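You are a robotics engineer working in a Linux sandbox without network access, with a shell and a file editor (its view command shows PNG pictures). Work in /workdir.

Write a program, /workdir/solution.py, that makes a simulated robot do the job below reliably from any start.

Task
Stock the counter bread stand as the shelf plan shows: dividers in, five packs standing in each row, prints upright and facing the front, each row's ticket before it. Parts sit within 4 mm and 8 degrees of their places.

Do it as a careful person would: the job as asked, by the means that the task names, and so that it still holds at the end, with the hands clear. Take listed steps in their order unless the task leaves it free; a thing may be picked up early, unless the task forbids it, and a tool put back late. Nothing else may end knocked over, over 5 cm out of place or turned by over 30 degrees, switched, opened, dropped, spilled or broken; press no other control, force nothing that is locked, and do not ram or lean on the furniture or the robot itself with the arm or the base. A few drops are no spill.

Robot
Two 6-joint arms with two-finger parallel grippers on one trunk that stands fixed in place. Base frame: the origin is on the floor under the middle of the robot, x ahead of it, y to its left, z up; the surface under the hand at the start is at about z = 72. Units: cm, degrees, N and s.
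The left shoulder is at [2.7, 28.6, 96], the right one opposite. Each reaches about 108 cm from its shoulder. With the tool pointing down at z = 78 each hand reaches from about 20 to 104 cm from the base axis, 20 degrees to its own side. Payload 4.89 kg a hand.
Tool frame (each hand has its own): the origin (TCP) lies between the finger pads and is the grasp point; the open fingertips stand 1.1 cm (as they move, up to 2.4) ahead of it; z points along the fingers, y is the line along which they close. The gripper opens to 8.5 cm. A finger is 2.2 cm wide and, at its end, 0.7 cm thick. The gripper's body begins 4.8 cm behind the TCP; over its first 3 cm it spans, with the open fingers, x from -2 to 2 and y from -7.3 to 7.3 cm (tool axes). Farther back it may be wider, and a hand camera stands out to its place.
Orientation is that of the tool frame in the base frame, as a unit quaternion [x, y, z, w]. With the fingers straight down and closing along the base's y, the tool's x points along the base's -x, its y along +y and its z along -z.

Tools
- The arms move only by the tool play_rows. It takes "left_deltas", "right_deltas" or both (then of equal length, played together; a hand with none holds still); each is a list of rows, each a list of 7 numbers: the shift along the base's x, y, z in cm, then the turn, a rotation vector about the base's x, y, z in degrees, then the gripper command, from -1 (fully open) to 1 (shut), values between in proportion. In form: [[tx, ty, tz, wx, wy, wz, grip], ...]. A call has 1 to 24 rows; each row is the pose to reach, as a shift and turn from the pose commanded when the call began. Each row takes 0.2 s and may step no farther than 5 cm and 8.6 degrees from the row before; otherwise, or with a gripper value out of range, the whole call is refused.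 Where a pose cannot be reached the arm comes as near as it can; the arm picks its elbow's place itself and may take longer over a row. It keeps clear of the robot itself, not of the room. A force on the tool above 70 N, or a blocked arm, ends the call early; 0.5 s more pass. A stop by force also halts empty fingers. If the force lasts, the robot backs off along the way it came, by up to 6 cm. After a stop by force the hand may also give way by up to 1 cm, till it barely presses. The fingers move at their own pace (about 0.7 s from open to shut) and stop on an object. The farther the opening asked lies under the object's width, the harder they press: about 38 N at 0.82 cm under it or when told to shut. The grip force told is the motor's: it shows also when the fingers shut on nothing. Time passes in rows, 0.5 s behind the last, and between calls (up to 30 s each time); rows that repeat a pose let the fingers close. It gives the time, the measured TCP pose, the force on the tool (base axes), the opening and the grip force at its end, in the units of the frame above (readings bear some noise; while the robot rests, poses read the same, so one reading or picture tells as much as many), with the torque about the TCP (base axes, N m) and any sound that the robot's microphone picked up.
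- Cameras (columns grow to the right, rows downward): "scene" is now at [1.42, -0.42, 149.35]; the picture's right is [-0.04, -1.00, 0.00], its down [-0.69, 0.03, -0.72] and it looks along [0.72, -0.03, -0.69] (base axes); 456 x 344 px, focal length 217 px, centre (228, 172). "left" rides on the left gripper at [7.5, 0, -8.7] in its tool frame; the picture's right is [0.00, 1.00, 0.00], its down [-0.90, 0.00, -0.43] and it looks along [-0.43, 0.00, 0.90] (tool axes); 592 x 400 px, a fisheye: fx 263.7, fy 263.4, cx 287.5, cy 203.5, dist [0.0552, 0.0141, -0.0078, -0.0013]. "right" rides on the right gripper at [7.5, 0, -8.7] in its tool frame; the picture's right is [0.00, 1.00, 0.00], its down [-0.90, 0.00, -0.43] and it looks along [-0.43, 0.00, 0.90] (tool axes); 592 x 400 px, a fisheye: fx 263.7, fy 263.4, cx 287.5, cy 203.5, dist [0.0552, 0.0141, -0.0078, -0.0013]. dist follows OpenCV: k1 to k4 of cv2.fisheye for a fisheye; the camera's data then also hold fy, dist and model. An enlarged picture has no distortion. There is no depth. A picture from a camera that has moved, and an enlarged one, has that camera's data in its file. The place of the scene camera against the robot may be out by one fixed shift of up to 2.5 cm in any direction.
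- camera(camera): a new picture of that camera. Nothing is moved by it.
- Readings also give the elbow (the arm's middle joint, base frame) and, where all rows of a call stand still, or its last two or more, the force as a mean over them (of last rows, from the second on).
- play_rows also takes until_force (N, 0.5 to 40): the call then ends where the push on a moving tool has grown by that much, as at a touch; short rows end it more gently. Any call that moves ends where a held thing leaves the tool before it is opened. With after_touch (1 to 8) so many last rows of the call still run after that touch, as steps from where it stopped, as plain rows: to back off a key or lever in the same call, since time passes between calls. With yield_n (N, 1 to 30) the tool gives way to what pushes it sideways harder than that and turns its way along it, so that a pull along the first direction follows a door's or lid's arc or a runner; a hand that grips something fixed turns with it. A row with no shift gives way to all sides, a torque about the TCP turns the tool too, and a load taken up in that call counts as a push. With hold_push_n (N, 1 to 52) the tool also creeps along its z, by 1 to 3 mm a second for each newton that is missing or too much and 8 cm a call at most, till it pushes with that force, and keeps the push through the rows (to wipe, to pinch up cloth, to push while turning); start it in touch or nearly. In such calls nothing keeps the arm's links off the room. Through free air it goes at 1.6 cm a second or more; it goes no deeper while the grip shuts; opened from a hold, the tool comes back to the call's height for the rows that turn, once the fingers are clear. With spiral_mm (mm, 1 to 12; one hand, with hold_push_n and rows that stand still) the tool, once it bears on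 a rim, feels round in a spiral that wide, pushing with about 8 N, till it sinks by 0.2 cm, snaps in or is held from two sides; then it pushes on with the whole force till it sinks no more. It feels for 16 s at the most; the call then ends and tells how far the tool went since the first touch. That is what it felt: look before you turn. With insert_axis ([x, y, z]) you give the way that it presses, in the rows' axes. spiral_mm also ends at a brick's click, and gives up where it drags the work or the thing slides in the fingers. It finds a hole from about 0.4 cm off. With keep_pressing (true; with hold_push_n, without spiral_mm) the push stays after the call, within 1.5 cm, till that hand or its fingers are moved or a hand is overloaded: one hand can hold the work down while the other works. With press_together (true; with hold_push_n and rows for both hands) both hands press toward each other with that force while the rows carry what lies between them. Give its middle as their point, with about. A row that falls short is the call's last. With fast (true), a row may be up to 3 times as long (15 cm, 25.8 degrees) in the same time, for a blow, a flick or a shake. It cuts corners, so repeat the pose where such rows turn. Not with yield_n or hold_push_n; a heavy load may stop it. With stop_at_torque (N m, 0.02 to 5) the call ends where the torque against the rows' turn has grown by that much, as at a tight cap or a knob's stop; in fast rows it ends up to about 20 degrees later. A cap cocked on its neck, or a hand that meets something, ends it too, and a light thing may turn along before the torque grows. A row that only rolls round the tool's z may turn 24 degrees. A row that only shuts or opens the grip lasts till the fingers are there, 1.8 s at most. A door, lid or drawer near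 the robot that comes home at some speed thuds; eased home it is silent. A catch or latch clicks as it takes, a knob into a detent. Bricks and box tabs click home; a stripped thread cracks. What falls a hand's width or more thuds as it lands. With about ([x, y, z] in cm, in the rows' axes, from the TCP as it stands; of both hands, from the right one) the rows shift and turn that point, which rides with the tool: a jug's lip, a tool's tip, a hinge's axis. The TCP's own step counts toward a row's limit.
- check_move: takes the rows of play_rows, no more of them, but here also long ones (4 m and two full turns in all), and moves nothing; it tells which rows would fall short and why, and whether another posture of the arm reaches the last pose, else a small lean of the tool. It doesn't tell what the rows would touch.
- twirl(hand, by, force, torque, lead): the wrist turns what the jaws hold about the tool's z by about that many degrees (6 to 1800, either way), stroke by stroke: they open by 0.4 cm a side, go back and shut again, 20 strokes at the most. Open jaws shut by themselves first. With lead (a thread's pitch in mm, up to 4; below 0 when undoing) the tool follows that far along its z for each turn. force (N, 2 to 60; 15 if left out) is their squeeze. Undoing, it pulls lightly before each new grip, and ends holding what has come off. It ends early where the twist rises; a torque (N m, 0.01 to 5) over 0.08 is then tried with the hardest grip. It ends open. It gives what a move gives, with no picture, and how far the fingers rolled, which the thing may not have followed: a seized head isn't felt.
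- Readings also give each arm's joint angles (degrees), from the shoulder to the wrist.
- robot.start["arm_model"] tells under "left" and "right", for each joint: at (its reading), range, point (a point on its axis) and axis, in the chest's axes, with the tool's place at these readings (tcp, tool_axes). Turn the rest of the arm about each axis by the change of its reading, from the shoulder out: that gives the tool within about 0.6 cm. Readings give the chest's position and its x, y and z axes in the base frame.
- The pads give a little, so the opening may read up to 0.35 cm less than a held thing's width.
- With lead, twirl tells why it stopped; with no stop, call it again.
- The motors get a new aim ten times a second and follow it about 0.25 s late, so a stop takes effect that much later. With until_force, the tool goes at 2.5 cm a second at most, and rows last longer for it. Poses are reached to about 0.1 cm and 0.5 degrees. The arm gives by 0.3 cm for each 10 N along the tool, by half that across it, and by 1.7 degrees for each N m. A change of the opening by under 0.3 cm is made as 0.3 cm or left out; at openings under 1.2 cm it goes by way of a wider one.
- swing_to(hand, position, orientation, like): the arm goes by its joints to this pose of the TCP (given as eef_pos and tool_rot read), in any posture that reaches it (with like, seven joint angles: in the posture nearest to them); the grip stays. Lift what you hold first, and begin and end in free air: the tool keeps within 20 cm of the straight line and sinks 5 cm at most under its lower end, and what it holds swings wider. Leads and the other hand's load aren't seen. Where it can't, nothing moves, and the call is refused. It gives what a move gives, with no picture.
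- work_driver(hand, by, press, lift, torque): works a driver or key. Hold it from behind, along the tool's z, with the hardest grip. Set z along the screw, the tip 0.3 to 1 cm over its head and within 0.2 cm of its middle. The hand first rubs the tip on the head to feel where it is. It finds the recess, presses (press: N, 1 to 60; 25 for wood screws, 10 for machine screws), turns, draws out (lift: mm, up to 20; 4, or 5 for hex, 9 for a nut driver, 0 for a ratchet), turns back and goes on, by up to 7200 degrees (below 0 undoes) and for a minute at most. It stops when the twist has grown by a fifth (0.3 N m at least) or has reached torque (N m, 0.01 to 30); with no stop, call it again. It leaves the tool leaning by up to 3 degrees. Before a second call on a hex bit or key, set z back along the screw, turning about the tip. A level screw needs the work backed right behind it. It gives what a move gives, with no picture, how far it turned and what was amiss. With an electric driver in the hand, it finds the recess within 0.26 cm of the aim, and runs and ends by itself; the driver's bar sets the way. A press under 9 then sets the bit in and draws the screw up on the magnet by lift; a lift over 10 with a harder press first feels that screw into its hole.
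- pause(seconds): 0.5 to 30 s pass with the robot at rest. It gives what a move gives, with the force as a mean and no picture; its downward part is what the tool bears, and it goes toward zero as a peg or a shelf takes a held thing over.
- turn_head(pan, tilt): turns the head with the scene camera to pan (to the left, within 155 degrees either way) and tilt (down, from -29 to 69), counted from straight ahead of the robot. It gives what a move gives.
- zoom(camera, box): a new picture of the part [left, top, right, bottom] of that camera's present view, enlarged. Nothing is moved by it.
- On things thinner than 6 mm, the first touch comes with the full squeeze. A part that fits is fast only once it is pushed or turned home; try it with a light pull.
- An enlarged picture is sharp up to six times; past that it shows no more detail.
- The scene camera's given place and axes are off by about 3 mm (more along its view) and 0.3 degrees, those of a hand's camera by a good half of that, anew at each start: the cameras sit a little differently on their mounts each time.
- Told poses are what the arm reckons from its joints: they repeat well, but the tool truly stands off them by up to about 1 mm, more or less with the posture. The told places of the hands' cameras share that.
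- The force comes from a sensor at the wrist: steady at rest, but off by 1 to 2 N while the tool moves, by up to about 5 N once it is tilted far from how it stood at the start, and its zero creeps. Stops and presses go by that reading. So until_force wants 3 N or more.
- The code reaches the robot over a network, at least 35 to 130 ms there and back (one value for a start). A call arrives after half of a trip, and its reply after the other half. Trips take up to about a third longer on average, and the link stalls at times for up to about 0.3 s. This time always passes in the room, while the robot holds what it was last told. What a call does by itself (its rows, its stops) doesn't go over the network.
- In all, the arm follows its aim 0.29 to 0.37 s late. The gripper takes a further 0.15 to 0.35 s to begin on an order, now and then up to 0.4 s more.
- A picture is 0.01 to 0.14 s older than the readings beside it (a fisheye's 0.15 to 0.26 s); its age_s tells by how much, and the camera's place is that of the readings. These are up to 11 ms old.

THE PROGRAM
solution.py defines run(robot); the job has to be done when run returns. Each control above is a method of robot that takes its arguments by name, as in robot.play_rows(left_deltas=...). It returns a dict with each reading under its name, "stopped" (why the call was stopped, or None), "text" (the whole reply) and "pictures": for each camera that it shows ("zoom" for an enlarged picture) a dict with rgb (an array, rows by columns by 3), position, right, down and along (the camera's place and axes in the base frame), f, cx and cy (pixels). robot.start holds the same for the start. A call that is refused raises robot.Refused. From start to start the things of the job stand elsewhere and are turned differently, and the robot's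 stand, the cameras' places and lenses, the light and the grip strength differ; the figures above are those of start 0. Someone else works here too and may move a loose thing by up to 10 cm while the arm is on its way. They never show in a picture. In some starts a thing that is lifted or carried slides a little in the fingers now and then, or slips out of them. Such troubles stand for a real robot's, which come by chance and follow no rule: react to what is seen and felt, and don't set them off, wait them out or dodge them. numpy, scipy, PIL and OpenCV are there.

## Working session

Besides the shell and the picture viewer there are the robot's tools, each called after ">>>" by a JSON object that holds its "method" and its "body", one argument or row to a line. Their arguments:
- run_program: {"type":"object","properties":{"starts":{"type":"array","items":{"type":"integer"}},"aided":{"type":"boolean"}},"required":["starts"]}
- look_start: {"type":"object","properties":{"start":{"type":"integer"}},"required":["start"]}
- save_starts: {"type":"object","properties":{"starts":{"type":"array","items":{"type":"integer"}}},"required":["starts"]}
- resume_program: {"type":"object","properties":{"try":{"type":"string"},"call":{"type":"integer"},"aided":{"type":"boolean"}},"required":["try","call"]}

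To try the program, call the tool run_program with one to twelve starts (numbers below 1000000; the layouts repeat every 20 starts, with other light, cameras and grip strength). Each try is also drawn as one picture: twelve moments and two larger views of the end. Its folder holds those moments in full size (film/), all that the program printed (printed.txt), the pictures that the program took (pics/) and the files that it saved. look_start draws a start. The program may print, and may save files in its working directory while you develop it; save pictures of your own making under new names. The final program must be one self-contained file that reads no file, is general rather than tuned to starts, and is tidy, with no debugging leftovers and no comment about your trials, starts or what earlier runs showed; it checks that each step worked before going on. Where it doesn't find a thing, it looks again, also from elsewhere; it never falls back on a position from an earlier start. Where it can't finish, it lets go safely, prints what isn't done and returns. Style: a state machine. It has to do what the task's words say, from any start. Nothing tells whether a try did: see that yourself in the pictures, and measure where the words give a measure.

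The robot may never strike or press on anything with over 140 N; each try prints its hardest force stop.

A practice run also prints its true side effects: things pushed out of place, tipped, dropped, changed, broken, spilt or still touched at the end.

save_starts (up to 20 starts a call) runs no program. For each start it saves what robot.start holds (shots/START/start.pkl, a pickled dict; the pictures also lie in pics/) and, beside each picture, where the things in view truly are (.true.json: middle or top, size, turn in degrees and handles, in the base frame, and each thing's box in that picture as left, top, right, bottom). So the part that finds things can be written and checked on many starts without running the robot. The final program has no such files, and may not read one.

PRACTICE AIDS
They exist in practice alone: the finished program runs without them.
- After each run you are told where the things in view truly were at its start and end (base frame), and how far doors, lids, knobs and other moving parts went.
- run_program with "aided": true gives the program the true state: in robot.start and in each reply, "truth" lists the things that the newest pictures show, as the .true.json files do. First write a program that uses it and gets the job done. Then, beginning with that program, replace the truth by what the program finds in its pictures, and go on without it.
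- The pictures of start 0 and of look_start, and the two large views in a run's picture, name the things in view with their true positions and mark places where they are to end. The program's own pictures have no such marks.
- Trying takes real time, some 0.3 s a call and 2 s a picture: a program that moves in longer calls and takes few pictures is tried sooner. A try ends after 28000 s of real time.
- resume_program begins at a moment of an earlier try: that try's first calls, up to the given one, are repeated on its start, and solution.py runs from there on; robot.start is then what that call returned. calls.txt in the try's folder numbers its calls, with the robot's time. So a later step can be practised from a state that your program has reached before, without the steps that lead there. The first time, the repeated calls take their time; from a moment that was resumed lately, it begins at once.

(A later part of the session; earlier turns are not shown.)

```bash
cd /workdir/dev && cat src/d*.py src/e*.py
```

```text
# ---------------------------------------------------------------- arms and hands

FULL_OPENING = 8.5
PINCH = 0.22   # how far under a soft part's width the fingers are asked to go; with less they don't hold steady
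GIVE = 0.09    # how far a held divider yields sideways to each newton
FINGERS_DOWN = frame([-1, 0, 0], [0, 0, -1])
CAMERA_ON_TOOL = frame([0, 1, 0], [-0.43, 0, 0.903], [7.5, 0, -8.7])
TRAVEL_Z = TABLE_Z + 18.0


def tip_reach(opening):
    """How far the fingertips stand ahead of the TCP."""
    return float(np.interp(opening, [0, 2, 3.5, 5, 6.5, 8.5], [2.38, 2.36, 2.25, 2.03, 1.72, 1.1]))


def gripper_boxes(tool, opening):
    """Boxes (pose, low, high) round the fingers, their links and the palm."""
    tip, half = tip_reach(opening), opening / 2
    finger = [((-1.2, half - 0.1, tip - 4.0), (1.2, half + 1.4, tip + 0.1)),
              ((-1.6, half + 0.1, tip - 6.0), (1.6, half + 3.3, tip - 3.9)),
              ((-2.0, min(half, 0.6 + half / 2), -8.5), (2.0, 6.8, tip - 5.3))]
    return ([(tool @ turn(z=angle), low, high) for angle in (0, 180) for low, high in finger]
            + [(tool, (-3.2, -4.0, -14.0), (3.2, 4.0, -6.0))])


def hand_boxes(tool, opening):
    """The gripper's boxes, and one round its camera."""
    return [*gripper_boxes(tool, opening), (tool, (3.2, -2.4, -12.2), (10.4, 2.4, -7.8))]


def gripper_corners(opening):
    """Outer points of the knuckles, the camera, the box opposite it and the wrist, in the tool's axes."""
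    spans = [((-1.5, 1.5), opening / 2 + 3.2, (tip_reach(opening) - 4.35,)), ((-2.0, 2.0), 6.75, (-7.3,)),
             ((6.4, 9.9), 1.9, (-8.3, -11.6)), ((-5.4,), 1.7, (-8.4, -12.2)), ((-4.0, 4.0), 4.0, (-14, -20, -28))]
    return np.array([(x, y, z) for xs, half, zs in spans for x in xs for y in (-half, half) for z in zs])


def filled(pose, low, high):
    """Points all through a box, some half a centimetre apart."""
    steps = [np.linspace(start + 0.1, end - 0.1, int(2 * (end - start)) + 1) for start, end in zip(low, high)]
    return apply(pose, np.stack(np.meshgrid(*steps), axis=-1).reshape(-1, 3))


def count_inside(points, boxes):
    count = 0
    for pose, low, high in boxes:
        local = (points - pose[:3, 3]) @ pose[:3, :3]
        count += np.all((local > low) & (local < high), axis=-1).sum()
    return count


class Arm:
    """Closed-form kinematics of one arm in its elbow-up posture; the left mirrors the right."""

    def __init__(self, model, chest):
        points, axes = np.array(model["point"]), np.array(model["axis"])
        self.mirror = np.array([1.0, np.sign(axes[0][2]), 1.0])
        self.base = points[0] + chest
        self.upper = np.linalg.norm(np.cross(points[3] - points[1], axes[1]))
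        self.fore = np.linalg.norm(np.cross(points[4] - points[3], axes[1]))
        self.offset = abs((points[5] - points[0]) @ axes[1])
        self.wrist = abs((points[6] - points[5]) @ axes[5])
        self.tool = abs((model["tcp"] - points[5]) @ axes[6])

    def solve(self, tool):
        """Angles that fix the tool's orientation (pan, pitch, swing, roll), and the reach to spare."""
        x_axis, z_axis = tool[:3, 0] * self.mirror, tool[:3, 2] * self.mirror
        wrist = (tool[:3, 3] - self.base) * self.mirror - self.tool * z_axis
        radius = np.sqrt(max(wrist[0] ** 2 + wrist[1] ** 2 - self.offset ** 2, 1.0))
        pan = np.arctan2(wrist[1], wrist[0]) - np.arctan2(self.offset, radius)
        back = turn(z=-np.degrees(pan))[:3, :3]
        x_axis, z_axis = back @ x_axis, back @ z_axis
        pitch = np.arctan2(-z_axis[0], -z_axis[2])
        link = np.array([np.cos(pitch), 0, -np.sin(pitch)])
        roll = np.arctan2(z_axis @ np.cross(x_axis, link), -link @ x_axis)
        stretch = np.hypot(radius - self.wrist * link[0], wrist[2] - self.wrist * link[2])
        angles = np.degrees([pan, pitch, np.arccos(np.clip(z_axis[1], -1, 1)), roll])
        return angles, min(self.upper + self.fore - stretch, stretch - 22.0)

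    def spare(self, *tools):
        """How much farther than these poses the arm could reach; below 0 if it can't take them without unwinding."""
        angles, left_over = zip(*map(self.solve, tools))
        within = np.all(np.abs(np.subtract(angles, (0, 15, 90, 0))) < (75, 130, 70, 170))
        return min(left_over) if within and np.ptp(angles, axis=0).max() < 180 else -1.0

    def orientation(self, angles):
        pan, pitch, swing, roll = angles
        axes = (turn(z=pan) @ turn(y=pitch) @ turn(x=-swing) @ turn(y=roll))[:3, :3]
        return frame(-axes[:, 0] * self.mirror, axes[:, 1] * self.mirror)


class Link:
    """The robot, with its newest readings kept at hand."""

    def __init__(self, robot):
        self.robot = robot
        self.readings = dict(robot.start)

    def call(self, control, **arguments):
        reply = getattr(self.robot, control)(**arguments)
        self.readings.update(reply)
        if "crack" in reply.get("heard", ""):
            print("Trouble: something was heard to crack.")
        return reply


class Hand:
    """One arm with its gripper. Moves return why they were stopped, or None."""

    def __init__(self, link, side):
        self.link, self.side = link, side
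        self.arm = Arm(link.readings["arm_model"][side], np.array(link.readings["chest position"]))
        self.asked = self.opening
        self.rest = shift(38, 1.24 * self.arm.base[1], TABLE_Z + 32) @ FINGERS_DOWN
        self.tall_things = []

    def reading(self, name):
        return self.link.readings[f"{self.side}_{name}"]

    @property
    def pose(self):
        pose = shift(*self.reading("eef_pos"))
        pose[:3, :3] = Rotation.from_quat(self.reading("tool_rot")).as_matrix()
        return pose

    @property
    def opening(self):
        return self.reading("opening")

    @property
    def squeeze(self):
        return self.reading("grasp_force")

    @property
    def force(self):
        return np.array(self.reading("wrist_force"))

    def play(self, poses, opening=None, **options):
        """Plays one row for each pose, in as few calls as it takes."""
        if opening is not None:
            self.asked = opening
        grip = float(np.clip(1 - 2 * self.asked / FULL_OPENING, -1, 1))
        origin = self.pose
        for first in range(0, len(poses), 24):
            batch = poses[first:first + 24]
            rows = [[*(pose[:3, 3] - origin[:3, 3]).tolist(), *untwist(pose @ inverse(origin))[3:].tolist(), grip]
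                    for pose in batch]
            reply = self.link.call("play_rows", **{f"{self.side}_deltas": rows}, **options)
            stopped = reply["stopped"] or next((name for name in reply if "out of reach" in name), None)
            if stopped:
                return stopped
            origin = batch[-1]
        return None

    def line(self, start, end, step):
        """Poses on a straight line, with the wrist turning the way that its joints allow."""
        first, last = self.arm.solve(start)[0], self.arm.solve(end)[0]
        distance, angle = apart(start, end)
        count = int(max(1, np.ceil(distance / step), np.ceil(angle / 8)))
        while True:
            poses = [shift(*(start[:3, 3] + share * (end[:3, 3] - start[:3, 3])))
                     @ self.arm.orientation(first + share * (last - first))
                     for share in np.linspace(0, 1, count + 1)]
            if all(apart(a, b)[1] < 8.3 for a, b in zip(poses, poses[1:])):
                return poses[1:]
            count += 1 + count // 8

    def follow(self, legs, opening=None, **options):
        """Goes through the legs, each a goal pose and the length of a row on the way there."""
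        poses, start = [], self.pose
        for end, step in legs:
            poses += self.line(start, end, step)
            start = end
        return self.play(poses + poses[-1:] * 2, opening, **options)

    def go(self, goal, step=3.0, opening=None, **options):
        return self.follow([(goal, step)], opening, **options)

    def feel(self, goal, step):
        """Goes gently toward the goal till it gets no farther, as one stop may be noise. Gives the way that is left."""
        left = np.inf
        while self.go(goal, step, until_force=3):
            before, left = left, apart(self.pose, goal)[0]
            if left > before - 0.06:
                return left
        return 0.0

    def passes(self, tool):
        """Whether the hand, with a part in it, keeps off the tall things."""
        load = [(x, y, 6.5) for x in (-6, 6) for y in (-3, 3)]
        return not count_inside(apply(tool, [*gripper_corners(FULL_OPENING), *load]), self.tall_things)

    def lifted(self, pose, height):
        """The pose at that height at least, or at the usual one where the arm doesn't reach so far."""
        high, usual = (shift(z=max(z - pose[2, 3], 0)) @ pose for z in (height, TRAVEL_Z))
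        return high if self.arm.spare(high) > 0.4 else usual

    def travel(self, goal, opening=None, height=TRAVEL_Z):
        """Goes up, across and down, over the low things and round the tall ones."""
        ends = [self.lifted(pose, height) for pose in (self.pose, goal)]
        way = ends
        for back in (8, 16):
            if not all(self.passes(pose) for a, b in zip(way, way[1:]) for pose in self.line(a, b, 2.0)[1:-2]):
                way = [ends[0], *(shift(x=-back) @ end for end in ends if end[0, 3] > 80), ends[1]]
        stopped = self.follow([(way[0], 2.5), *((pose, 4.5) for pose in way[1:]), (goal, 2.5)], opening)
        if not stopped and not near(self.pose, goal, 0.5, 1.5):
            stopped = self.go(goal)
        return stopped

    def grip(self, opening):
        return self.play([self.pose], opening)

    def close(self, grip):
        """Shuts on a hard part. A soft one is pinched, and anew till the squeeze is both light and steady."""
        ask = grip.ask
        for _ in range(4 if grip.soft else 0):
            stopped, depth = self.grip(ask), self.opening - ask
            if not stopped and 10 * depth - 1 < self.squeeze < 55 * depth + 3:
                if depth > 0.16 and 3.8 < self.squeeze < 8.5:
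                    return
                ask += (self.squeeze - 6.5) / 40 if depth > 0.16 else depth - PINCH
            self.grip(grip.width + 0.4)
        self.grip(ask)

    def holds(self, grip):
        """Whether the fingers have stopped on one part, not on none or on two."""
        least, most = self.asked + 0.15 * (not grip.soft), grip.width + min(0.6 * grip.width, 0.5)
        return least < self.opening < most and self.squeeze > 0.7

    def park(self):
        if apart(self.pose, self.rest)[0] > 2:
            return self.travel(self.rest)
        return None

    def viewpoint(self, target, distance, glance, yaw):
        """A pose from which the camera sees the target that far off the vertical, or as near to it as it can."""
        outward = unit((target - self.arm.base) * [1, 1, 0])
        for slant in range(max(glance - 38, 0), 61, 5):
            tool = twist([0, 0, 0, *(slant * np.cross(outward, UP))]) @ turn(z=yaw) @ FINGERS_DOWN
            sight = apply(tool @ CAMERA_ON_TOOL @ turn(x=25 - min(glance, 38)), [0, 0, distance])
            tool = shift(*(target - sight)) @ tool
            if self.arm.spare(tool) > 1 and tool[2, 3] > TABLE_Z + 14 and self.passes(tool):
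                return tool
        return None


# ---------------------------------------------------------------- the kinds of part

@dataclasses.dataclass(frozen=True, eq=False)
class Grip:
    """The tool's pose in the part's axes, the part's width there, and the openings before and in the hold."""

    pose: np.ndarray
    width: float
    ajar: float
    ask: float
    cost: float = 0.0
    soft: bool = False


def grip_pose(tip, width, yaw, tilt):
    """The tool coming from above with its fingertips at a point of the part, tilted in the plane of its pads."""
    return shift(*tip) @ turn(z=yaw) @ FINGERS_DOWN @ turn(y=tilt) @ shift(z=-tip_reach(width))


FINGERTIPS = [Grip(grip_pose((0, 0, 0), 0, yaw, tilt), 0.0, 0.0, 0.0) for yaw in (-90, 90) for tilt in (0, -25, 25)]


def distinct(fits, least, distance):
    """The poses of the fits that are good enough, without those that repeat a better one."""
    poses = []
    for pose, share in best_first(fits):
        if share >= least and all(apart(pose, other)[0] > distance for other in poses):
            poses.append(pose)
    return poses


class Part:
    """What the kinds of part have in common. Each kind gives:

    half: half its size; shapes: its outlines as it stands; skin: its paints on all sides;
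    grips: the ways to hold it for setting it down; edge_grips: the ways to take it up when it has fallen over;
    play_in_hand, play_in_seat: how far its pose may be off there;
    entry: its offset from the seat where it is still free; way_down: the offsets from there on, with their pace;
    push: the force that ends that way; probes: sideways shifts to try in turn if it catches;
    leeway: how much higher it may stop after each catch, which turns it in the fingers;
    let_go: by how much the fingers open from it; least_share, least_evidence: what it takes to count as seen;
    glance: how far off the vertical it is best seen as it stands; stray_glances: those to try when it has fallen."""

    symmetries = [np.eye(4)]
    glance, stray_glances, least_share, leeway = 13, [25], 0.3, 0.0

    def fit_in_hand(self, view, guess):
        return fit(self.shapes, [view], guess, self.play_in_hand, reaches=FAR, hinge=0.8)

    def box(self, pose, margin=0.0):
        return pose, -self.half - margin, self.half + margin

    def body(self, pose):
        return filled(*self.box(pose))

    def stray_grips(self, pose):
        return self.grips + self.edge_grips

    def cramped(self, pose, crowd):
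        """How much of a crowd of points would be in the way of the fingers."""
        margin = 1.0 * (self.half > self.half.min())
        return count_inside(crowd, [self.box(pose, margin), self.box(pose, 3 * margin)])

    def right_way_up(self, pose, views):
        """The pose, or else one that looks nearly the same and fits the views better."""
        return pose

    def as_gripped(self, pose):
        """The pose that the part takes when the fingers close on it; what looks nearly upright or flat is so."""
        angles = roll_and_lean(pose)
        square = 90 * np.round(angles / 90)
        roll, lean = np.where(np.abs(angles - square) < (4, 10), square, angles)
        return levelled(pose) @ turn(x=roll) @ turn(y=lean)

    def as_set_down(self, seat):
        return seat

    def is_in(self, seat, pose):
        return any(near(seat @ symmetry, pose, 0.55, 8) for symmetry in self.symmetries)


def nose_down(angle, back, up):
    """A divider tipped forward about its lower back corner, and shifted."""
    return shift(10.85 + back, 0, up - 2.5) @ turn(y=-angle) @ shift(-10.85, 0, 2.5)


class Divider(Part):
    name = "divider"
    half = np.array([10.85, 0.15, 2.5])
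    shapes = [Shape("white edge", strip([(-10.8, 2.5), (10.8, 2.5)], -0.16, 0.16))]
    grips = [Grip(grip_pose((0, 0, abs(tilt) / 75 - 0.7), 0.3, yaw, tilt), 0.3, 2.5, 0.0)
             for yaw in (0, 180) for tilt in (0, -15, -30, -45)]
    edge_grips = [Grip(turn(x=side) @ turn(z=yaw) @ grip_pose((x, 0, -0.7), 5.0, 0, 0), 5.0, 6.4, 4.45, 2 * (x > 0))
                  for side in (-90, 90) for yaw in (0, 180) for x in (-9, -7.5, -6, 9)]
    skin, least_evidence, stray_glances = BlankSkin(half), 30, [16]
    play_in_hand, play_in_seat = [0, 0.05, 0, 0, 0, 0.4], [0.2, 0.3, 0.1, 0, 0.5, 1]
    entry, push, let_go = nose_down(-5.8, -1, 9), 10, 1.2
    symmetries = [np.eye(4), turn(z=180)]
    perch = nose_down(-5.8, -1, 0)
    way_down = [(nose_down(5.5, 0, 2.9), 0.15), (nose_down(0, 0, 0.9), 0.2), (shift(z=-0.3), 0.15)]
    probes = [shift(y=y) @ turn(z=4 * y) for y in (0, 0.1, -0.1, 0.2, -0.2)]

    def slip(self, view, meant):
        """How far a view of its face shows it shifted and turned about the pads; not at all if it doesn't show."""
        guesses = [meant @ shift(z=-slid) @ turn(y=tipped) for slid in (0, 1.5) for tipped in range(-30, 31, 10)]
        fits = [fit(self.skin.shapes, [view], guess, [1.5, 0, 1.5, 0, 10, 0], reaches=FAR) for guess in guesses]
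        pose = best_first([Fit(meant, 0.5), *fits])[0].pose
        return untwist(shift(z=-1.5) @ inverse(meant) @ pose @ shift(z=1.5))

    def stray_grips(self, pose):
        """Under one that leans far over there is no room for a finger."""
        return self.edge_grips if abs(pose[2, 1]) > 0.65 else super().stray_grips(pose)

    def cramped(self, pose, crowd):
        """One free end is enough."""
        rooms = np.array([(1.5, 2.5, 4.3), (2.5, 2.5, 5.2)])
        return 4 * min(count_inside(crowd, [(pose @ shift(x), -room, room) for room in rooms]) for x in (-9, 9))

    def right_way_up(self, pose, views):
        return pose if pose[2, 2] > 0 else pose @ turn(x=180)

    def as_gripped(self, pose):
        return pose

    def clues(self, view):
        """Wood that is far from all print comes first."""
        prints = [spot for paint in (*COLOURS, "yellow") for spot in view.spots(paint, TABLE_Z + 4, 4)]
        return sorted(view.spots("wood", TABLE_Z + 2, 10),
                      key=lambda spot: -min([12, *(np.linalg.norm(spot - other) for other in prints)]))[:3]

    def sightings(self, view, expected=None):
        """Top edges that stand over a wooden rack."""
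        gleam = (view.mask("white edge") > 0.5).astype(np.uint8)
        lines = cv2.HoughLinesP(gleam, 1, np.pi / 360, 50, minLineLength=60, maxLineGap=6)
        fits = []
        for line in [] if lines is None else lines.reshape(-1, 2, 2):
            ends = view.onto(line, TABLE_Z + 5.8)
            if not (on_counter(ends).all() and view.shows(ends).any()):
                continue
            guess = frame((ends[1] - ends[0]) * np.sign(ends[1, 0] - ends[0, 0] + 1e-6), UP, ends.mean(0) - 2.5 * UP)
            along = np.arange(-16, 16, 0.25)
            beside = apply(guess, [[(x, y, -1.3) for x in along] for y in (-1.0, -0.6, 0.6, 1.0)])
            wooden = along[sample(view.mask("wood"), view.project(beside)).max(0) > 0.5]
            if len(wooden) > 24 and np.ptp(wooden) < 13:
                guess = guess @ shift(x=wooden.min() + 5)
                if not any(near(guess, found.pose, 0.6, 1) for found in fits):
                    fits.append(fit(self.shapes, [view], guess, [0.5, 1, 0, 0, 0, 4], reaches=(8, 5, 3)))
        poses = distinct([found for found in fits if self.overhangs(view, found.pose)], 0.4, 2.5)
        return sorted(poses, key=lambda pose: abs(pose[1, 3]) if expected is None else apart(pose, expected)[0])

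    def overhangs(self, view, pose):
        """Whether the top edge also stands out from the bare counter, as no gap between two things does."""
        lines = apply(pose, [[(x, y, 2.5) for x in np.arange(-10.5, 10.6, 0.25)] for y in (-0.6, 0, 0.6)])
        bare = sample(view.colour, view.project(lines)).min(axis=(0, 2)) > 0.5
        gleaming = sample(view.mask("white edge"), view.project(lines))[1] > 0.5
        return np.sum(bare & gleaming & view.shows(lines[1])) > 10


def askew(yaw, lean, up):
    """A pack turned and leant about its bottom, and lifted. Turned, it is shorter than its row is wide."""
    return shift(0, -yaw / 130, up - 3.3) @ turn(z=yaw) @ turn(y=lean) @ shift(z=3.3)


CARTON_PITCH = 5.17
THICKNESS = {"green": 3.48, "blue": 3.40, "pink": 3.47}


class Pack(Part):
    half = np.array([1.75, 5.85, 3.3])
    edge_grips = [Grip(turn(y=side) @ grip_pose((0, y, z), 6.9, yaw, tilt), 6.9, 8.2, 6.65, cost, soft=True)
                  for side in (-90, 90) for y in (-1.3, 1.3) for yaw in (-90, 90)
                  for z, tilt, cost in ((-1.2, 0, 0), (-1.2, -20, 0), (-1.2, 20, 0), (-0.6, 0, 3))]
    least_share, least_evidence, leeway = 0.5, 18, 0.8
    play_in_hand, play_in_seat = [0.03, 0.06, 0.5, 0.8, 12, 0.5], [1.0, 0.4, 0.05, 1, 10, 5]
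    entry, push, let_go = askew(-20, -4, 7.2), 4, 0.55
    way_down = [(askew(-20, -4, 6.9), 0.4), (askew(-20, -7, 2.9), 0.45), (askew(0, -7, 1.2), 0.25),
                (askew(0, -7, 0.5), 0.35), (askew(0, -7, -0.2), 0.15)]
    probes = [shift(x, y) for x, y in ((0, 0), (-0.2, 0), (-0.3, -0.3), (-0.3, 0.3))]

    def __init__(self, colour):
        self.name, self.colour = f"{colour} pack", colour
        ask = THICKNESS[colour] - PINCH
        self.grips = [Grip(grip_pose((0, 0, abs(tilt) / 70 - 0.2), 3.5, yaw, tilt), 3.48, 5.3, ask, cost, soft=True)
                      for yaw, cost in ((-90, 0), (90, 1.5)) for tilt in (0, -9, 9, -17, 17, -24, 24, -31, 31)]
        self.shapes = [Shape(colour, BAND), Shape((colour, "crust"), BAND, BUN)]
        self.skin = Skin(Shape(colour, BAND), Shape(f"{colour} seam", SEAMS), Shape("label", LABEL),
                         Shape(f"{colour} bun", uncovered(BUN, BAND + LABEL, 0.85)),
                         Shape("film", uncovered(FILM, BAND + LABEL, 0.7)))

    def fit_in_hand(self, view, guess):
        """One that has caught on something may have rolled between the pads."""
        guesses = [guess @ shift(z=0.8) @ turn(x=roll) @ shift(z=-0.8) for roll in (0, -20, 20)]
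        rolled = best_first(fit(self.shapes, [view], each, [0.03, 0.3, 0.5, 6, 12, 0.5], reaches=FAR, hinge=0.8)
                            for each in guesses)[0]
        level = super().fit_in_hand(view, guess)
        return rolled if rolled.share > level.share + 0.12 else level

    def clues(self, view):
        spots = view.spots(self.colour, TABLE_Z + 5.5, 8)
        return [np.mean([other for other in spots if np.linalg.norm(other - spot) < 16], axis=0) for spot in spots]

    def sightings(self, view, expected=None):
        """Standing packs; those with none in front of them come first."""
        def has_bun(pose):
            return view.painted("crust", apply(pose, [(-0.3, y, 1.2) for y in np.linspace(-2.5, 0.3, 8)])) > 0.5

        def found_from(guesses, radius, lean, yaw):
            return search(self.shapes, view, guesses, radius, [2, 2, 0.1, 0.5, lean, yaw], 20, has_bun)

        poses = [] if expected is None else distinct(found_from([expected], 1.5, 8, 5), 0.5, 3.0)
        if not poses:
            spots = view.spots(self.colour, TABLE_Z + 5.7, 4)
            guesses = headed_all_ways(spots, shift(0.8, -2.3, -2) @ turn(y=12), 20)
            poses = distinct(found_from(guesses, 2.5, 5, 15), 0.42, 3.0)
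        column = [levelled(pose) @ shift(x=CARTON_PITCH * place) @ turn(y=lean)
                  for pose in poses[:1] for place in range(-4, 2) for lean in (15, 0, 30, -15)]
        poses = distinct(found_from(poses + column, 1.5, 8, 4), 0.5, 3.0)
        return sorted(poses, key=lambda pose: sum((inverse(pose) @ other)[0, 3] < -1 for other in poses))

    def body(self, pose):
        points = super().body(np.eye(4))
        return apply(pose, points[np.sum(np.abs(points / self.half) ** 3, axis=1) < 1])

    def as_gripped(self, pose):
        """The fingers rock a leaning pack upright; one that has tipped far over they right only in part."""
        roll, lean = roll_and_lean(pose)
        if abs(lean) > 62:
            return super().as_gripped(pose)
        rolled = levelled(pose) @ turn(x=roll if abs(roll) > 4 else 0)
        if -12 < lean < 36:
            return rolled @ shift(x=np.interp(lean, (-12, 16, 36), (0.48, -0.63, -0.1)))
        return rolled @ turn(y=np.clip(0.75 * lean, -33, 33))

    def as_set_down(self, seat):
        """Upright on the place of its bottom, which leaves room for a finger behind it."""
        return levelled(seat) @ shift(x=-3.4 * np.sin(np.radians(roll_and_lean(seat)[1])))

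    def is_in(self, seat, pose):
        """Whether it stands on its place, however it leans."""
        foot = untwist(inverse(self.as_set_down(seat)) @ self.as_set_down(pose))
        return bool(np.all(np.abs([*foot[:3], *roll_and_lean(pose), foot[5]]) < (1.1, 0.9, 0.6, 8, 38, 9)))


class Ticket(Part):
    half = np.array([0.2, 2.8, 2.2])
    grips = ([Grip(grip_pose((0, 0, 0.3), 0.4, yaw, tilt), 0.4, 1.8, 0.0)
              for yaw in (-90, 90) for tilt in (0, -15, 15, -30, 30, 45)]
             + [Grip(grip_pose((0, 0, 1.0), 0, 0, tilt) @ shift(z=1.8), 5.6, 6.6, 5.3, 4)
                for tilt in (-15, -25, -35, -45)])
    edge_grips = ([Grip(turn(y=side * slant) @ grip_pose((0, 0, -0.7), 5.6, yaw, 0), 5.6, 6.8, 5.3)
                   for side in (-1, 1) for slant in (75, 90, 120) for yaw in (0, 180)]
                  + [Grip(turn(y=side) @ grip_pose((0, y, -0.7), 4.4, yaw, 0), 4.4, 5.6, 4.1, 3)
                     for side in (-90, 90) for y in (-2.1, 0, 2.1) for yaw in (-90, 90)]
                  + [Grip(turn(x=side * slant) @ grip_pose((0, 0, 1.65), 0.4, yaw, 0), 0.4, 1.8, 0.0)
                     for side in (-1, 1) for slant in (90, 135) for yaw in (-90, 90)])
    least_evidence = 7
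    play_in_hand, play_in_seat = [0.05, 0.25, 1, 1, 1, 1], [0.2, 0.4, 0.4, 6, 5, 1.5]
    entry, push, let_go = shift(z=2.8), 6, 0.9
    way_down = [(shift(z=2.0), 0.2), (shift(z=-0.4), 0.15)]
    probes = [shift(x, y) for x, y in ((0, 0), (0, 0.2), (0, -0.2), (0.17, 0), (-0.17, 0))]
    glance, stray_glances = 38, [38, 13]

    def __init__(self, colour):
        self.name, self.colour = f"{colour} ticket", colour
        self.shapes = [Shape((colour, "yellow"), cuboid((-0.2, -2.8, -1.1), self.half), points=4),
                       Shape("yellow", plate(-2.58, 2.58, -1.1, 1.0, -0.2))]
        across = np.linspace(-2.8, 2.8, 9)
        edges = [cuboid((-0.2, y, z), (0.2, y + 1.4, z + 0.01)) for y in across[:-1:2] for z in (-2.2, 2.2)]
        self.skin = Skin(Shape(colour, *edges, tiles(across, np.linspace(-2.2, 2.2, 7), 0.2),
                               tiles(across, (1.05, 1.6, 2.2), -0.2), tiles(across, (-2.2, -1.6, -1.05), -0.2)),
                         Shape("yellow", tiles(0.92 * across, np.linspace(-1.05, 1.05, 4), -0.2)))

    def fit_in_hand(self, view, guess):
        """In the hand no holder hides its foot."""
        whole = Shape((self.colour, "yellow"), cuboid(-self.half, self.half), points=4)
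        return fit([whole], [view], guess, self.play_in_hand, reaches=FAR, hinge=1.2)

    def paleness(self, pose, view):
        """How pale the strip over the price is in the middle, where the lettering belongs, and at its ends."""
        pose = fit(self.shapes[1:], [view], pose, [0.3, 0.3, 0.3, 0, 0, 0], reaches=(6, 3)).pose
        points = [[(-0.2, y, z) for z in (1.4, 1.6, 1.8)] for y in (*np.linspace(-1.2, 1.2, 13), -2.3, -2, 2, 2.3)]
        colour = sample(view.colour, view.project(apply(pose, points)))
        return [np.median(part) for part in np.split(colour.min(2) / (colour.max(2) + 1), [13])]

    def right_way_up(self, pose, views):
        view = min(views, key=lambda view: view.directions_from(pose[None])[0, 0])
        return max((pose, pose @ turn(x=180)), key=lambda way: self.paleness(way, view)[0])

    def lacks_lettering(self, pose, view):
        middle, ends = self.paleness(pose, view)
        return view.directions_from(pose[None])[0, 0] < -0.4 and middle < ends + 0.05

    def clues(self, view):
        spots = [spot for paint in ("yellow", self.colour) for spot in view.spots(paint, TABLE_Z + 3, 10)]
        return [pose[:3, 3] for pose in self.sightings(view)] + spots

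    def sightings(self, view, expected=None):
        """The ticket with its price in view, or from any side if it is where it was expected."""
        def along(pose, x, z):
            return apply(pose, [(x, y, z) for y in np.linspace(-2.3, 2.3, 12)])

        guesses = [] if expected is None else [expected @ turn(z=yaw) for yaw in (0, -12, 12)]
        fits = search(self.shapes, view, guesses, 1.5, [0.5, 0.5, 0.05, 0, 1.5, 4])
        if not distinct(fits, 0.5, 0):
            guesses = headed_all_ways(view.spots("yellow", TABLE_Z + 3, 4), np.eye(4), 15)
            guesses = [guess for guess in guesses if apply(inverse(guess), view.eye)[0] < -2]
            fits = [found for found in search(self.shapes, view, guesses, 2.5, [2, 2, 0.05, 0, 1, 10], tries=24)
                    if view.painted("yellow", along(found.pose, -0.2, 0.3)) > 0.3]
        fits = [found for found in fits if view.painted(self.colour, along(found.pose, -0.1, 2.1)) > 0.2]
        return distinct(fits, 0.5, 4.0)[:1]
```

```bash
cd /workdir/dev && sed -n 1,420p src/g*.py
```

```text
# ---------------------------------------------------------------- what is known of the counter

# seat: the part's pose in the stand's axes.
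Task = collections.namedtuple("Task", "part seat")
# A part's way in one grip. in_the_air: seat is then a pose in the base frame; aside, touches: see Planner.first_leg.
Leg = collections.namedtuple("Leg", "cost hand grip seat in_the_air aside touches", defaults=[False, 0.0, 0])

COUNTER = np.array([(x, y, TABLE_Z + z) for x, z in ((EDGE_X, 0), (118, 28)) for y in (-72, 66)])
SWEEP = [np.array([x, y * way, TABLE_Z + 3]) for x, way in ((65, 1), (90, -1)) for y in (-50, -25, 0, 25, 50)]
MEETING_Z = TABLE_Z + 30
MEETINGS = [shift(68, 0, MEETING_Z) @ turn(z=yaw) @ turn(x=roll)
            for yaw in range(0, 360, 15) for roll in (0, -20, 20, -45, 45)]


class GiveUp(Exception):
    pass


class Counter:
    """The stand with the parts that are in it, and the shelf plan behind it."""

    def __init__(self):
        self.stand = self.plan = self.order = None
        self.placed = []

    def stand_sightings(self, view):
        guesses = headed_all_ways(view.spots("slate", TABLE_Z + 3, 25), shift(z=-3), 15)
        fits = search([STAND], view, guesses, 15, [3, 3, 1.5, 0, 0, 8])
        return [shift(z=TABLE_Z - pose[2, 3]) @ pose for pose in distinct(fits, 0.55, 10)]

    def read_plan(self, view):
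        """Finds the card, and reads the rows' colours off it from left to right."""
        label = shift(z=-4.3) @ PLAN_LEAN @ shift(y=-PLAN_COLUMNS[1])
        guesses = [shift(*spot) @ turn(z=angle) @ label
                   for spot in view.spots("yellow", TABLE_Z + 4.4, 8) for angle in range(-45, 46, 15)]
        for card in distinct(search(PLAN, view, guesses, 6, [3, 3, 0.3, 0, 0, 10]), 0.65, 0)[:1]:
            stripes = [apply(card, [(0, y + 1.1, z) for z in range(9, 24)]) for y in PLAN_COLUMNS]
            order = [max(COLOURS, key=lambda colour: view.painted(colour, stripe)) for stripe in stripes]
            if len(set(order)) == 3:
                self.plan, self.order = card, order
        return self.plan is not None

    def plan_boxes(self):
        return [] if self.plan is None else [(self.plan, *PLAN_BOX)]

    def part_boxes(self, margin=0.0, but=None):
        return [task.part.box(self.stand @ task.seat, margin) for task in self.placed if task is not but]

    def stand_boxes(self):
        return [(self.stand, *box) for box in STAND_BOXES]

    def obstacles(self):
        return [*self.plan_boxes(), *self.stand_boxes(), *self.part_boxes()]

    def in_stand(self, pose):
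        return count_inside(pose[:3, 3], [(self.stand, (-14, -19, 0), (13, 19, 14))]) > 0

    def over(self, part, seat, offset):
        """A part's pose this far, in the stand's axes, off where it is set down in a seat."""
        seat = part.as_set_down(seat)
        place = shift(*seat[:3, 3])
        return self.stand @ place @ offset @ inverse(place) @ seat

    def way_in(self, part, seat):
        """The poses that a hand has to allow for when it brings a part into a seat."""
        offsets = [shift(z=1.5) @ part.entry, *(offset for offset, _ in part.way_down)]
        leant = [offset @ turn(y=-part.play_in_hand[4]) for offset in offsets]
        return [self.over(part, seat, offset) for offset in (np.eye(4), *offsets, *leant)]

    def fit_stand(self, view, guess, spread, screens=()):
        """Fits the stand's outline together with the slots, or the dividers in them."""
        dividers = [task for task in self.placed if isinstance(task.part, Divider)]
        shapes = [STAND, *(Shape("white edge", [apply(seat, part.shapes[0].faces[0])]) for part, seat in dividers)]
        hidden = [*screens, *((guess, *box) for box in SIDE_BOXES * (len(dividers) == 2)),
                  *(task.part.box(guess @ task.seat, (0.3, 0, 0)) for task in self.placed[2:])]
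        return fit(shapes + [SLOTS] * (len(dividers) < 2), [view], guess, spread, hidden)

    def disturbed(self, task, views):
        part, seat = task.part, self.stand @ task.seat
        found = fit(part.shapes, views, seat, part.play_in_seat, self.stand_boxes() + self.part_boxes(-0.3, task))
        return found.share < 0.3 or not near(levelled(seat), levelled(found.pose), 0.65, 5.5)

    def is_foremost(self, task):
        return all(part is not task.part or seat[0, 3] >= task.seat[0, 3] for part, seat in self.placed)

    def tasks(self):
        """The job in the plan's order. The middle row comes last, so that packs can change hands in it."""
        divider, packs = Divider(), [Pack(colour) for colour in self.order]
        return ([Task(divider, shift(1.9, y, 4.9)) for y in SLOT_Y]
                + [Task(packs[row], shift(8.78 - 3.65 * place, ROW_Y[row], 5.7) @ turn(y=15))
                   for row in (0, 2, 1) for place in range(5)]
                + [Task(Ticket(colour), shift(-12.25, y, 3.0)) for colour, y in zip(self.order, ROW_Y)])

    def stops(self, part):
        """Free seats where a part can be left for another hand or grip."""
        def count(y):
            return sum(isinstance(task.part, type(part)) and abs(task.seat[1, 3] - y) < 3 for task in self.placed)

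        if isinstance(part, Pack):
            return [shift(-6.5, y, 5.7) for y in ROW_Y if count(y) < 4]
        if isinstance(part, Ticket):
            return [shift(-12.25, y, 3.0) @ turn(z=yaw) for y in ROW_Y if not count(y) for yaw in (0, 180)]
        return []


def raised(tool, distance):
    """The tool drawn upward in the plane of its pads."""
    return shift(*(distance * frame(UP, tool[:3, 1])[:3, 0])) @ tool


def cheapest(legs):
    return min([Leg(np.inf, None, None, None), *legs], key=lambda leg: leg.cost)


class Planner:
    """Finds the easiest way to bring a part to its seat: straight, by way of a stop, or from hand to hand."""

    def __init__(self, counter, hands, task):
        part = self.part = task.part
        self.hands, self.obstacles = hands, counter.obstacles()
        self.offer = functools.cache(self.offer)

        def legs_into(seat):
            return [Leg(cost, *hold, seat) for hold, cost in self.holds(counter.way_in(part, seat), part.grips).items()]

        straight = [leg for symmetry in part.symmetries for leg in legs_into(task.seat @ symmetry)]
        self.legs = list(straight)
        for legs in map(legs_into, counter.stops(part)):
            onward = self.joined({(leg.hand, leg.grip): leg.cost for leg in legs}, straight)
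            self.legs += [leg._replace(cost=leg.cost + 3 + onward.cost) for leg in legs]

    def holds(self, poses, grips, clearance=3.5):
        """What it costs to hold the part in all these poses, for each hand and grip that can."""
        costs = {}
        for grip in grips:
            tools, corners = [pose @ grip.pose for pose in poses], gripper_corners(grip.width + self.part.let_go)
            corners, slant = np.array([apply(tool, corners) for tool in tools]), angle_between(tools[0][:3, 2], -UP)
            if slant > 60 or corners[..., 2].min() < TABLE_Z + clearance or count_inside(corners, self.obstacles):
                continue
            for hand in self.hands:
                spare = hand.arm.spare(shift(z=max(TRAVEL_Z - tools[0][2, 3], 8)) @ tools[0], *tools)
                if spare > 0.4:
                    across = abs(tools[0][1, 3] - hand.arm.base[1])
                    costs[hand, grip] = grip.cost / 2 + slant / 30 + max(0.0, 1 - spare / 2) + across / 100
        return costs

    @staticmethod
    def joined(holds, legs):
        """The cheapest of the legs that begin with one of the holds."""
        return cheapest(leg._replace(cost=leg.cost + holds.get((leg.hand, leg.grip), np.inf)) for leg in legs)

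    def first_leg(self, source, crowd, failures):
        """The leg that takes the part up, if possible by a grip that hasn't failed yet.

        A stray part has a crowd of points round it. To touch fewer, the open fingers may come down a little aside."""
        part, pose = self.part, self.part.as_gripped(source)
        grips, clearance = (part.grips, 3.5) if crowd is None else (part.stray_grips(pose), 0.6)
        legs = []
        for (hand, grip), cost in self.holds([pose], grips, clearance).items():
            onward = [self.offer(hand, grip)] if grip in part.edge_grips else self.legs
            leg, tool = self.joined({(hand, grip): cost + 2 * failures[grip]}, onward), pose @ grip.pose
            if crowd is None or leg.cost == np.inf:
                legs.append(leg)
                continue
            jaws = (tool, (-1.2, -grip.width / 2, -3), (1.2, grip.width / 2, tip_reach(grip.width) - 1))
            pinched = count_inside(crowd, [jaws, *gripper_boxes(tool, grip.width)])
            for aside in np.array([0, -0.5, 0.5]) * (grip.ajar - grip.width - 0.5 * (not grip.soft)):
                touches = (pinched + 2 * count_inside(crowd, hand_boxes(tool @ shift(y=aside), grip.ajar))) / 3
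                legs.append(leg._replace(cost=leg.cost + touches / 6 + abs(aside), aside=aside, touches=touches))
        return cheapest(legs)

    def way_out(self, source, crowd, tried):
        """The hand that drags a stray part into the open, its pose with the fingertips in the part, and the shift.

        The more spots have been tried in vain, the more it seeks room, and the less it minds the distance."""
        def overlap(points, pose):
            return count_inside(points, [part.box(pose, -0.15)])

        part, least, best = self.part, np.inf, (None, None, None)
        top = part.body(source)[:, 2].max() - source[2, 3]
        walls = np.concatenate([filled(*box) for box in self.obstacles])
        walls, crowd = walls[walls[:, 2] > source[2, 3] - 0.5], crowd[crowd[:, 2] > source[2, 3] - top]
        for angle in range(0, 360, 15):
            spot = frame(source[:3, part.half.argmax()], UP, source[:3, 3]) @ turn(z=angle) @ shift(x=-part.half[2] / 2)
            holds = {hold: cost + count_inside(crowd, gripper_boxes(shift(z=top) @ spot @ hold[1].pose, 0.0)) / 6
                     for hold, cost in self.holds([shift(z=top) @ spot], FINGERTIPS, 0.6).items()}
            bumps = 0
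            for distance in (1, 2, 3, 5, 8, 12, 16) if holds else ():
                way, (hand, grip) = shift(*(distance * spot[:3, 0])), min(holds, key=holds.get)
                moved = part.as_gripped(way @ source)
                if overlap(walls, moved) > overlap(walls, source) + 40:
                    break
                bumps += overlap(crowd, moved) / 40 + overlap(walls, moved) / 10
                cost = holds[hand, grip] + distance / 2 + bumps + max(EDGE_X + 7 - moved[0, 3], 0)
                cost += 5 * sum(np.linalg.norm(moved[:3, 3] - other) < 1.5 for other in tried)
                if cost < least:
                    leg = self.first_leg(moved, crowd, collections.Counter())
                    tightness = leg.touches / 2 + part.cramped(moved, crowd) / 120 + 15 * (leg.cost == np.inf)
                    cost += min(leg.cost, 20) + (1 + len(tried)) * tightness
                if cost < least:
                    least, best = cost, (hand, spot @ grip.pose, way)
        return best

    def offer(self, hand, grip):
        """The leg that ends with the part held out to the other hand."""
        inward, grips = (1, -1.2 * np.sign(hand.arm.base[1]), -0.1), self.grips_beside(grip)
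        offers = [Leg(8 + angle_between((pose @ grip.pose)[:3, 2], inward) / 12, hand, grip, pose, True)
                  for pose in MEETINGS]
        return cheapest(leg._replace(cost=leg.cost + self.take_over(leg, grips).cost)
                        for leg in offers if leg.cost < 11.5 and hand.arm.spare(leg.seat @ grip.pose) > 2)

    def grips_beside(self, first):
        """The grips by which a second hand can take the part without touching the first."""
        body = np.concatenate([filled(pose, np.subtract(low, 0.35), np.add(high, 0.35))
                               for pose, low, high in hand_boxes(first.pose, first.width)])
        return [grip for grip in self.part.grips if not count_inside(body, hand_boxes(grip.pose, grip.ajar))]

    def take_over(self, offer, grips):
        """The leg by which the other hand takes what is held out."""
        return self.joined(self.holds([offer.seat], grips), [leg for leg in self.legs if leg.hand is not offer.hand])


# ---------------------------------------------------------------- the state machine

class Job:
    """Each state is a method that does one step, checks it and returns the next state."""

    VISITS = 20

    def __init__(self, robot):
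        self.link = Link(robot)
        self.hands = [Hand(self.link, side) for side in ("left", "right")]
        self.cameras = {hand: HandCamera(hand) for hand in self.hands}
        self.scene = SceneCamera(self.link)
        self.counter = Counter()
        self.todo, self.undone, self.disturbed = [], [], []
        self.repairs_left = 4
        self.visits, self.failures = collections.Counter(), collections.Counter()   # of states, of grips; per task
        self.overview = None                          # the newest view of the whole counter
        self.loose = collections.defaultdict(list)    # the poses of the parts to take, the next one first
        self.last_seen = []                           # spots at which to look first
        self.left_behind = collections.defaultdict(list)   # spots where a part was lost or let lie
        self.dragged_to = []                          # spots to which the part was to be dragged
        self.seen = None                              # the pose of a part that was set down or traced
        self.crowd = None                             # points in the things round it, if it was traced
        self.hand, self.leg = self.hands[0], None     # the hand over the counter, and what is planned for the part
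        self.held = self.taken_at = None              # the part's pose in the tool's axes; the tool's when taking it up
        self.probe = np.eye(4)                        # a shift of the seat, found by touch or by probing

    def run(self):
        state = self.prepare
        while state:
            self.visits[state] += 1
            try:
                if self.visits[state] > self.VISITS:
                    raise GiveUp(f"the step '{state.__name__}' does not succeed")
                state = state()
            except (GiveUp, self.link.robot.Refused) as reason:
                print(f"Trouble: {reason}.")
                way_out = {self.give_up: self.finish, self.finish: None}
                state = way_out.get(state, self.give_up if self.todo else self.finish)
        undone = [task.part.name for task in self.disturbed + self.undone + self.todo]
        undone += [] if self.counter.order else ["the whole job"]
        print(f"Not done: {', '.join(undone)}." if undone else "The stand is stocked.")

    # -- helpers

    @property
    def task(self):
        return self.todo[0]

    @property
    def part(self):
        return self.task.part

    def begin_task(self):
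        self.visits.clear()
        self.failures.clear()
        self.crowd, self.last_seen, self.dragged_to = None, [], []

    def planner(self):
        return Planner(self.counter, self.hands, self.task)

    def use(self, hand):
        """Only one hand works over the counter at a time."""
        if hand is not self.hand:
            self.hand.park()
            self.hand = hand
        return hand

    def look(self, box=None):
        return self.cameras[self.hand].look(box)

    def views_of(self, spots, distance, glance=13, yaw=0):
        """One view after the other of the spots, each from the free hand on its side."""
        free = [hand for hand in self.hands if self.held is None or hand is not self.leg.hand]
        for index, spot in enumerate(spots):
            if any(np.linalg.norm(spot - other) < 5 for other in spots[:index]):
                continue
            for hand in sorted(free, key=lambda hand: abs(hand.arm.base[1] - spot[1]) - 20 * (hand is self.hand)):
                pose = hand.viewpoint(spot, distance, glance, yaw)
                if pose is not None and not self.use(hand).travel(pose, FULL_OPENING):
                    yield self.look()
                    break

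    def look_over_counter(self):
        self.hand.park()
        self.overview = self.scene.look(COUNTER, self.counter.plan_boxes())
        return self.overview

    def loose_parts(self, view, expected=None):
        """The parts of the present kind that are not in their seats. A file of packs goes on beyond the view."""
        view.screens += self.counter.part_boxes(0.2)
        poses = [pose for pose in self.part.sightings(view, expected)
                 if not count_inside(pose[:3, 3], self.counter.part_boxes(0.3) + self.counter.plan_boxes())]
        while isinstance(self.part, Pack) and 0 < len(poses) < sum(task.part is self.part for task in self.todo):
            poses.append(levelled(poses[-1]) @ shift(x=CARTON_PITCH) @ turn(y=15))
        return poses

    def look_round(self, spot, glance):
        """Views of a spot from three sides, and the likeliest pose of the part in them, whatever its posture."""
        part, counter = self.part, self.counter
        views = [view for yaw in (-100, 0, 100) for view in self.views_of([spot], 28, glance, yaw)]
        if len(views) < 2:
            return views, Fit(shift(*spot), 0.0)
        known = [(other.skin, counter.stand @ seat) for other, seat in counter.placed]
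        found = locate(part.skin, views, strewn(spot, 12), known + [(part.skin, pose) for pose in self.loose[part]])
        note("part", part.name, found.share, found.pose)
        return views, found

    def traced(self, spots):
        """Looks round one spot after the other till the part shows. What shows far off a spot gets a closer look."""
        part = self.part
        for spot, glance in itertools.product(spots, part.stray_glances):
            views, found = self.look_round(spot, glance)
            if found.share > 0.75 * part.least_evidence and np.linalg.norm(found.pose[:2, 3] - spot[:2]) > 8:
                views, found = self.look_round(found.pose[:3, 3], glance)
            if found.share > part.least_evidence:
                self.seen, self.last_seen = part.right_way_up(found.pose, views), [found.pose[:3, 3]]
                self.crowd = self.crowd_round(self.seen, views)
                return True
        return False

    def crowd_round(self, pose, views):
        """Points in the things that stand round a part; the hard, thin ones count several times."""
        def gap(points):
            return (np.abs(apply(inverse(pose), points)) - self.part.half).max(1)

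        counter, kinds, view = self.counter, dict.fromkeys(task.part for task in self.todo), views[len(views) // 2]
        bodies = [kind.body(other) for kind in kinds
                  for other in self.loose[kind] or kind.sightings(view) if apart(other, pose)[0] > 3]
        bodies += [part.body(counter.stand @ seat) for part, seat in counter.placed]
        points = np.concatenate([woodwork(views, pose[:3, 3]), *bodies])
        hard = counter.plan_boxes() + 2 * counter.stand_boxes() + 2 * counter.part_boxes()[:2]
        points = np.concatenate([points[gap(points) > 0], *(filled(*box) for box in hard)])
        return points[gap(points) < 22]

    def holding(self):
        return self.leg.hand.holds(self.leg.grip)

    def skew(self, grip):
        """How far the held part is turned from where this grip would have it."""
        return angle_between(grip.pose[1, :3], self.held[:3, 1])

    def seize(self, leg, pose):
        """Goes down over a part and closes the fingers on it. If they don't hold it, they come up again."""
        hand, grip = leg.hand, leg.grip
        pose = pose @ shift(*(leg.aside * grip.pose[:3, 1]))
        tool = pose @ grip.pose
        short = np.inf if hand.go(raised(tool, 4.5), 1.5) else hand.feel(tool, 0.15)
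        if short < 0.9:
            if short:
                short += 0.15
                hand.go(raised(tool, short))
            hand.close(grip)
            note("seize", short, hand.opening, hand.squeeze, hand.force)
            if hand.holds(grip):
                self.leg, self.held = leg, inverse(raised(tool, short)) @ pose
                return True
            hand.grip(grip.ajar)
        hand.go(raised(tool, 8), 2)
        self.failures[grip] += 1
        return False

    def measure_stand(self, view, screens=(), guess=None):
        """Tells what share of the stand the view shows where it was, or near a guess; a good fit updates its pose."""
        guess = self.counter.stand if guess is None else guess
        found = self.counter.fit_stand(view, guess, [0.3, 0.3, 0.04, 0, 0, 0.6], screens)
        note("stand", found.share, found.pose)
        if found.share > 0.6:
            self.counter.stand = shift(z=TABLE_Z - found.pose[2, 3]) @ found.pose
        return found.share

    def measure_part(self, place, view=None):
        """Measures the part's pose near a place in the stand; False if it doesn't show there."""
        part, counter, view = self.part, self.counter, view or self.look()
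        self.measure_stand(view, [part.box(counter.stand @ place, (1, 0, 0))])
        found = fit(part.shapes, [view], counter.stand @ place, part.play_in_seat, counter.stand_boxes())
        note("part", part.name, found.share, found.pose)
        self.seen, self.crowd, self.last_seen = found.pose, None, [found.pose[:3, 3]]
        return found.share > part.least_share

    def tool_for(self, offset):
        """The tool's pose that has the held part this far off its seat, in the stand's axes."""
        return self.counter.over(self.part, self.leg.seat, self.probe @ offset) @ inverse(self.held)

    def lookout(self):
        """Beside the seat and over everything, with the camera between the slots or straight over a divider."""
        stand, over = self.counter.stand, self.tool_for(shift(z=14.4 - self.leg.seat[2, 3]))
        camera = inverse(stand) @ over @ CAMERA_ON_TOOL
        for y in [0] if isinstance(self.part, Divider) else sorted(SLOT_Y, key=lambda y: abs(y - camera[1, 3])):
            pose = shift(*((y - camera[1, 3]) * stand[:3, 1])) @ over
            if abs(y + 25 * camera[1, 2]) < 18 and self.hand.arm.spare(pose) > 0.5 and self.hand.passes(pose):
                return pose
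        return over

    def crosswise(self, place):
        """The tool's pose that has the held part at a place, turned a quarter one way or the other."""
        tools = [place @ turn(z=yaw) @ inverse(self.held) for yaw in (-90, 90)]
        return max(tools, key=lambda tool: min(self.hand.arm.spare(tool), 3) - apart(self.hand.pose, tool)[1] / 180)
```

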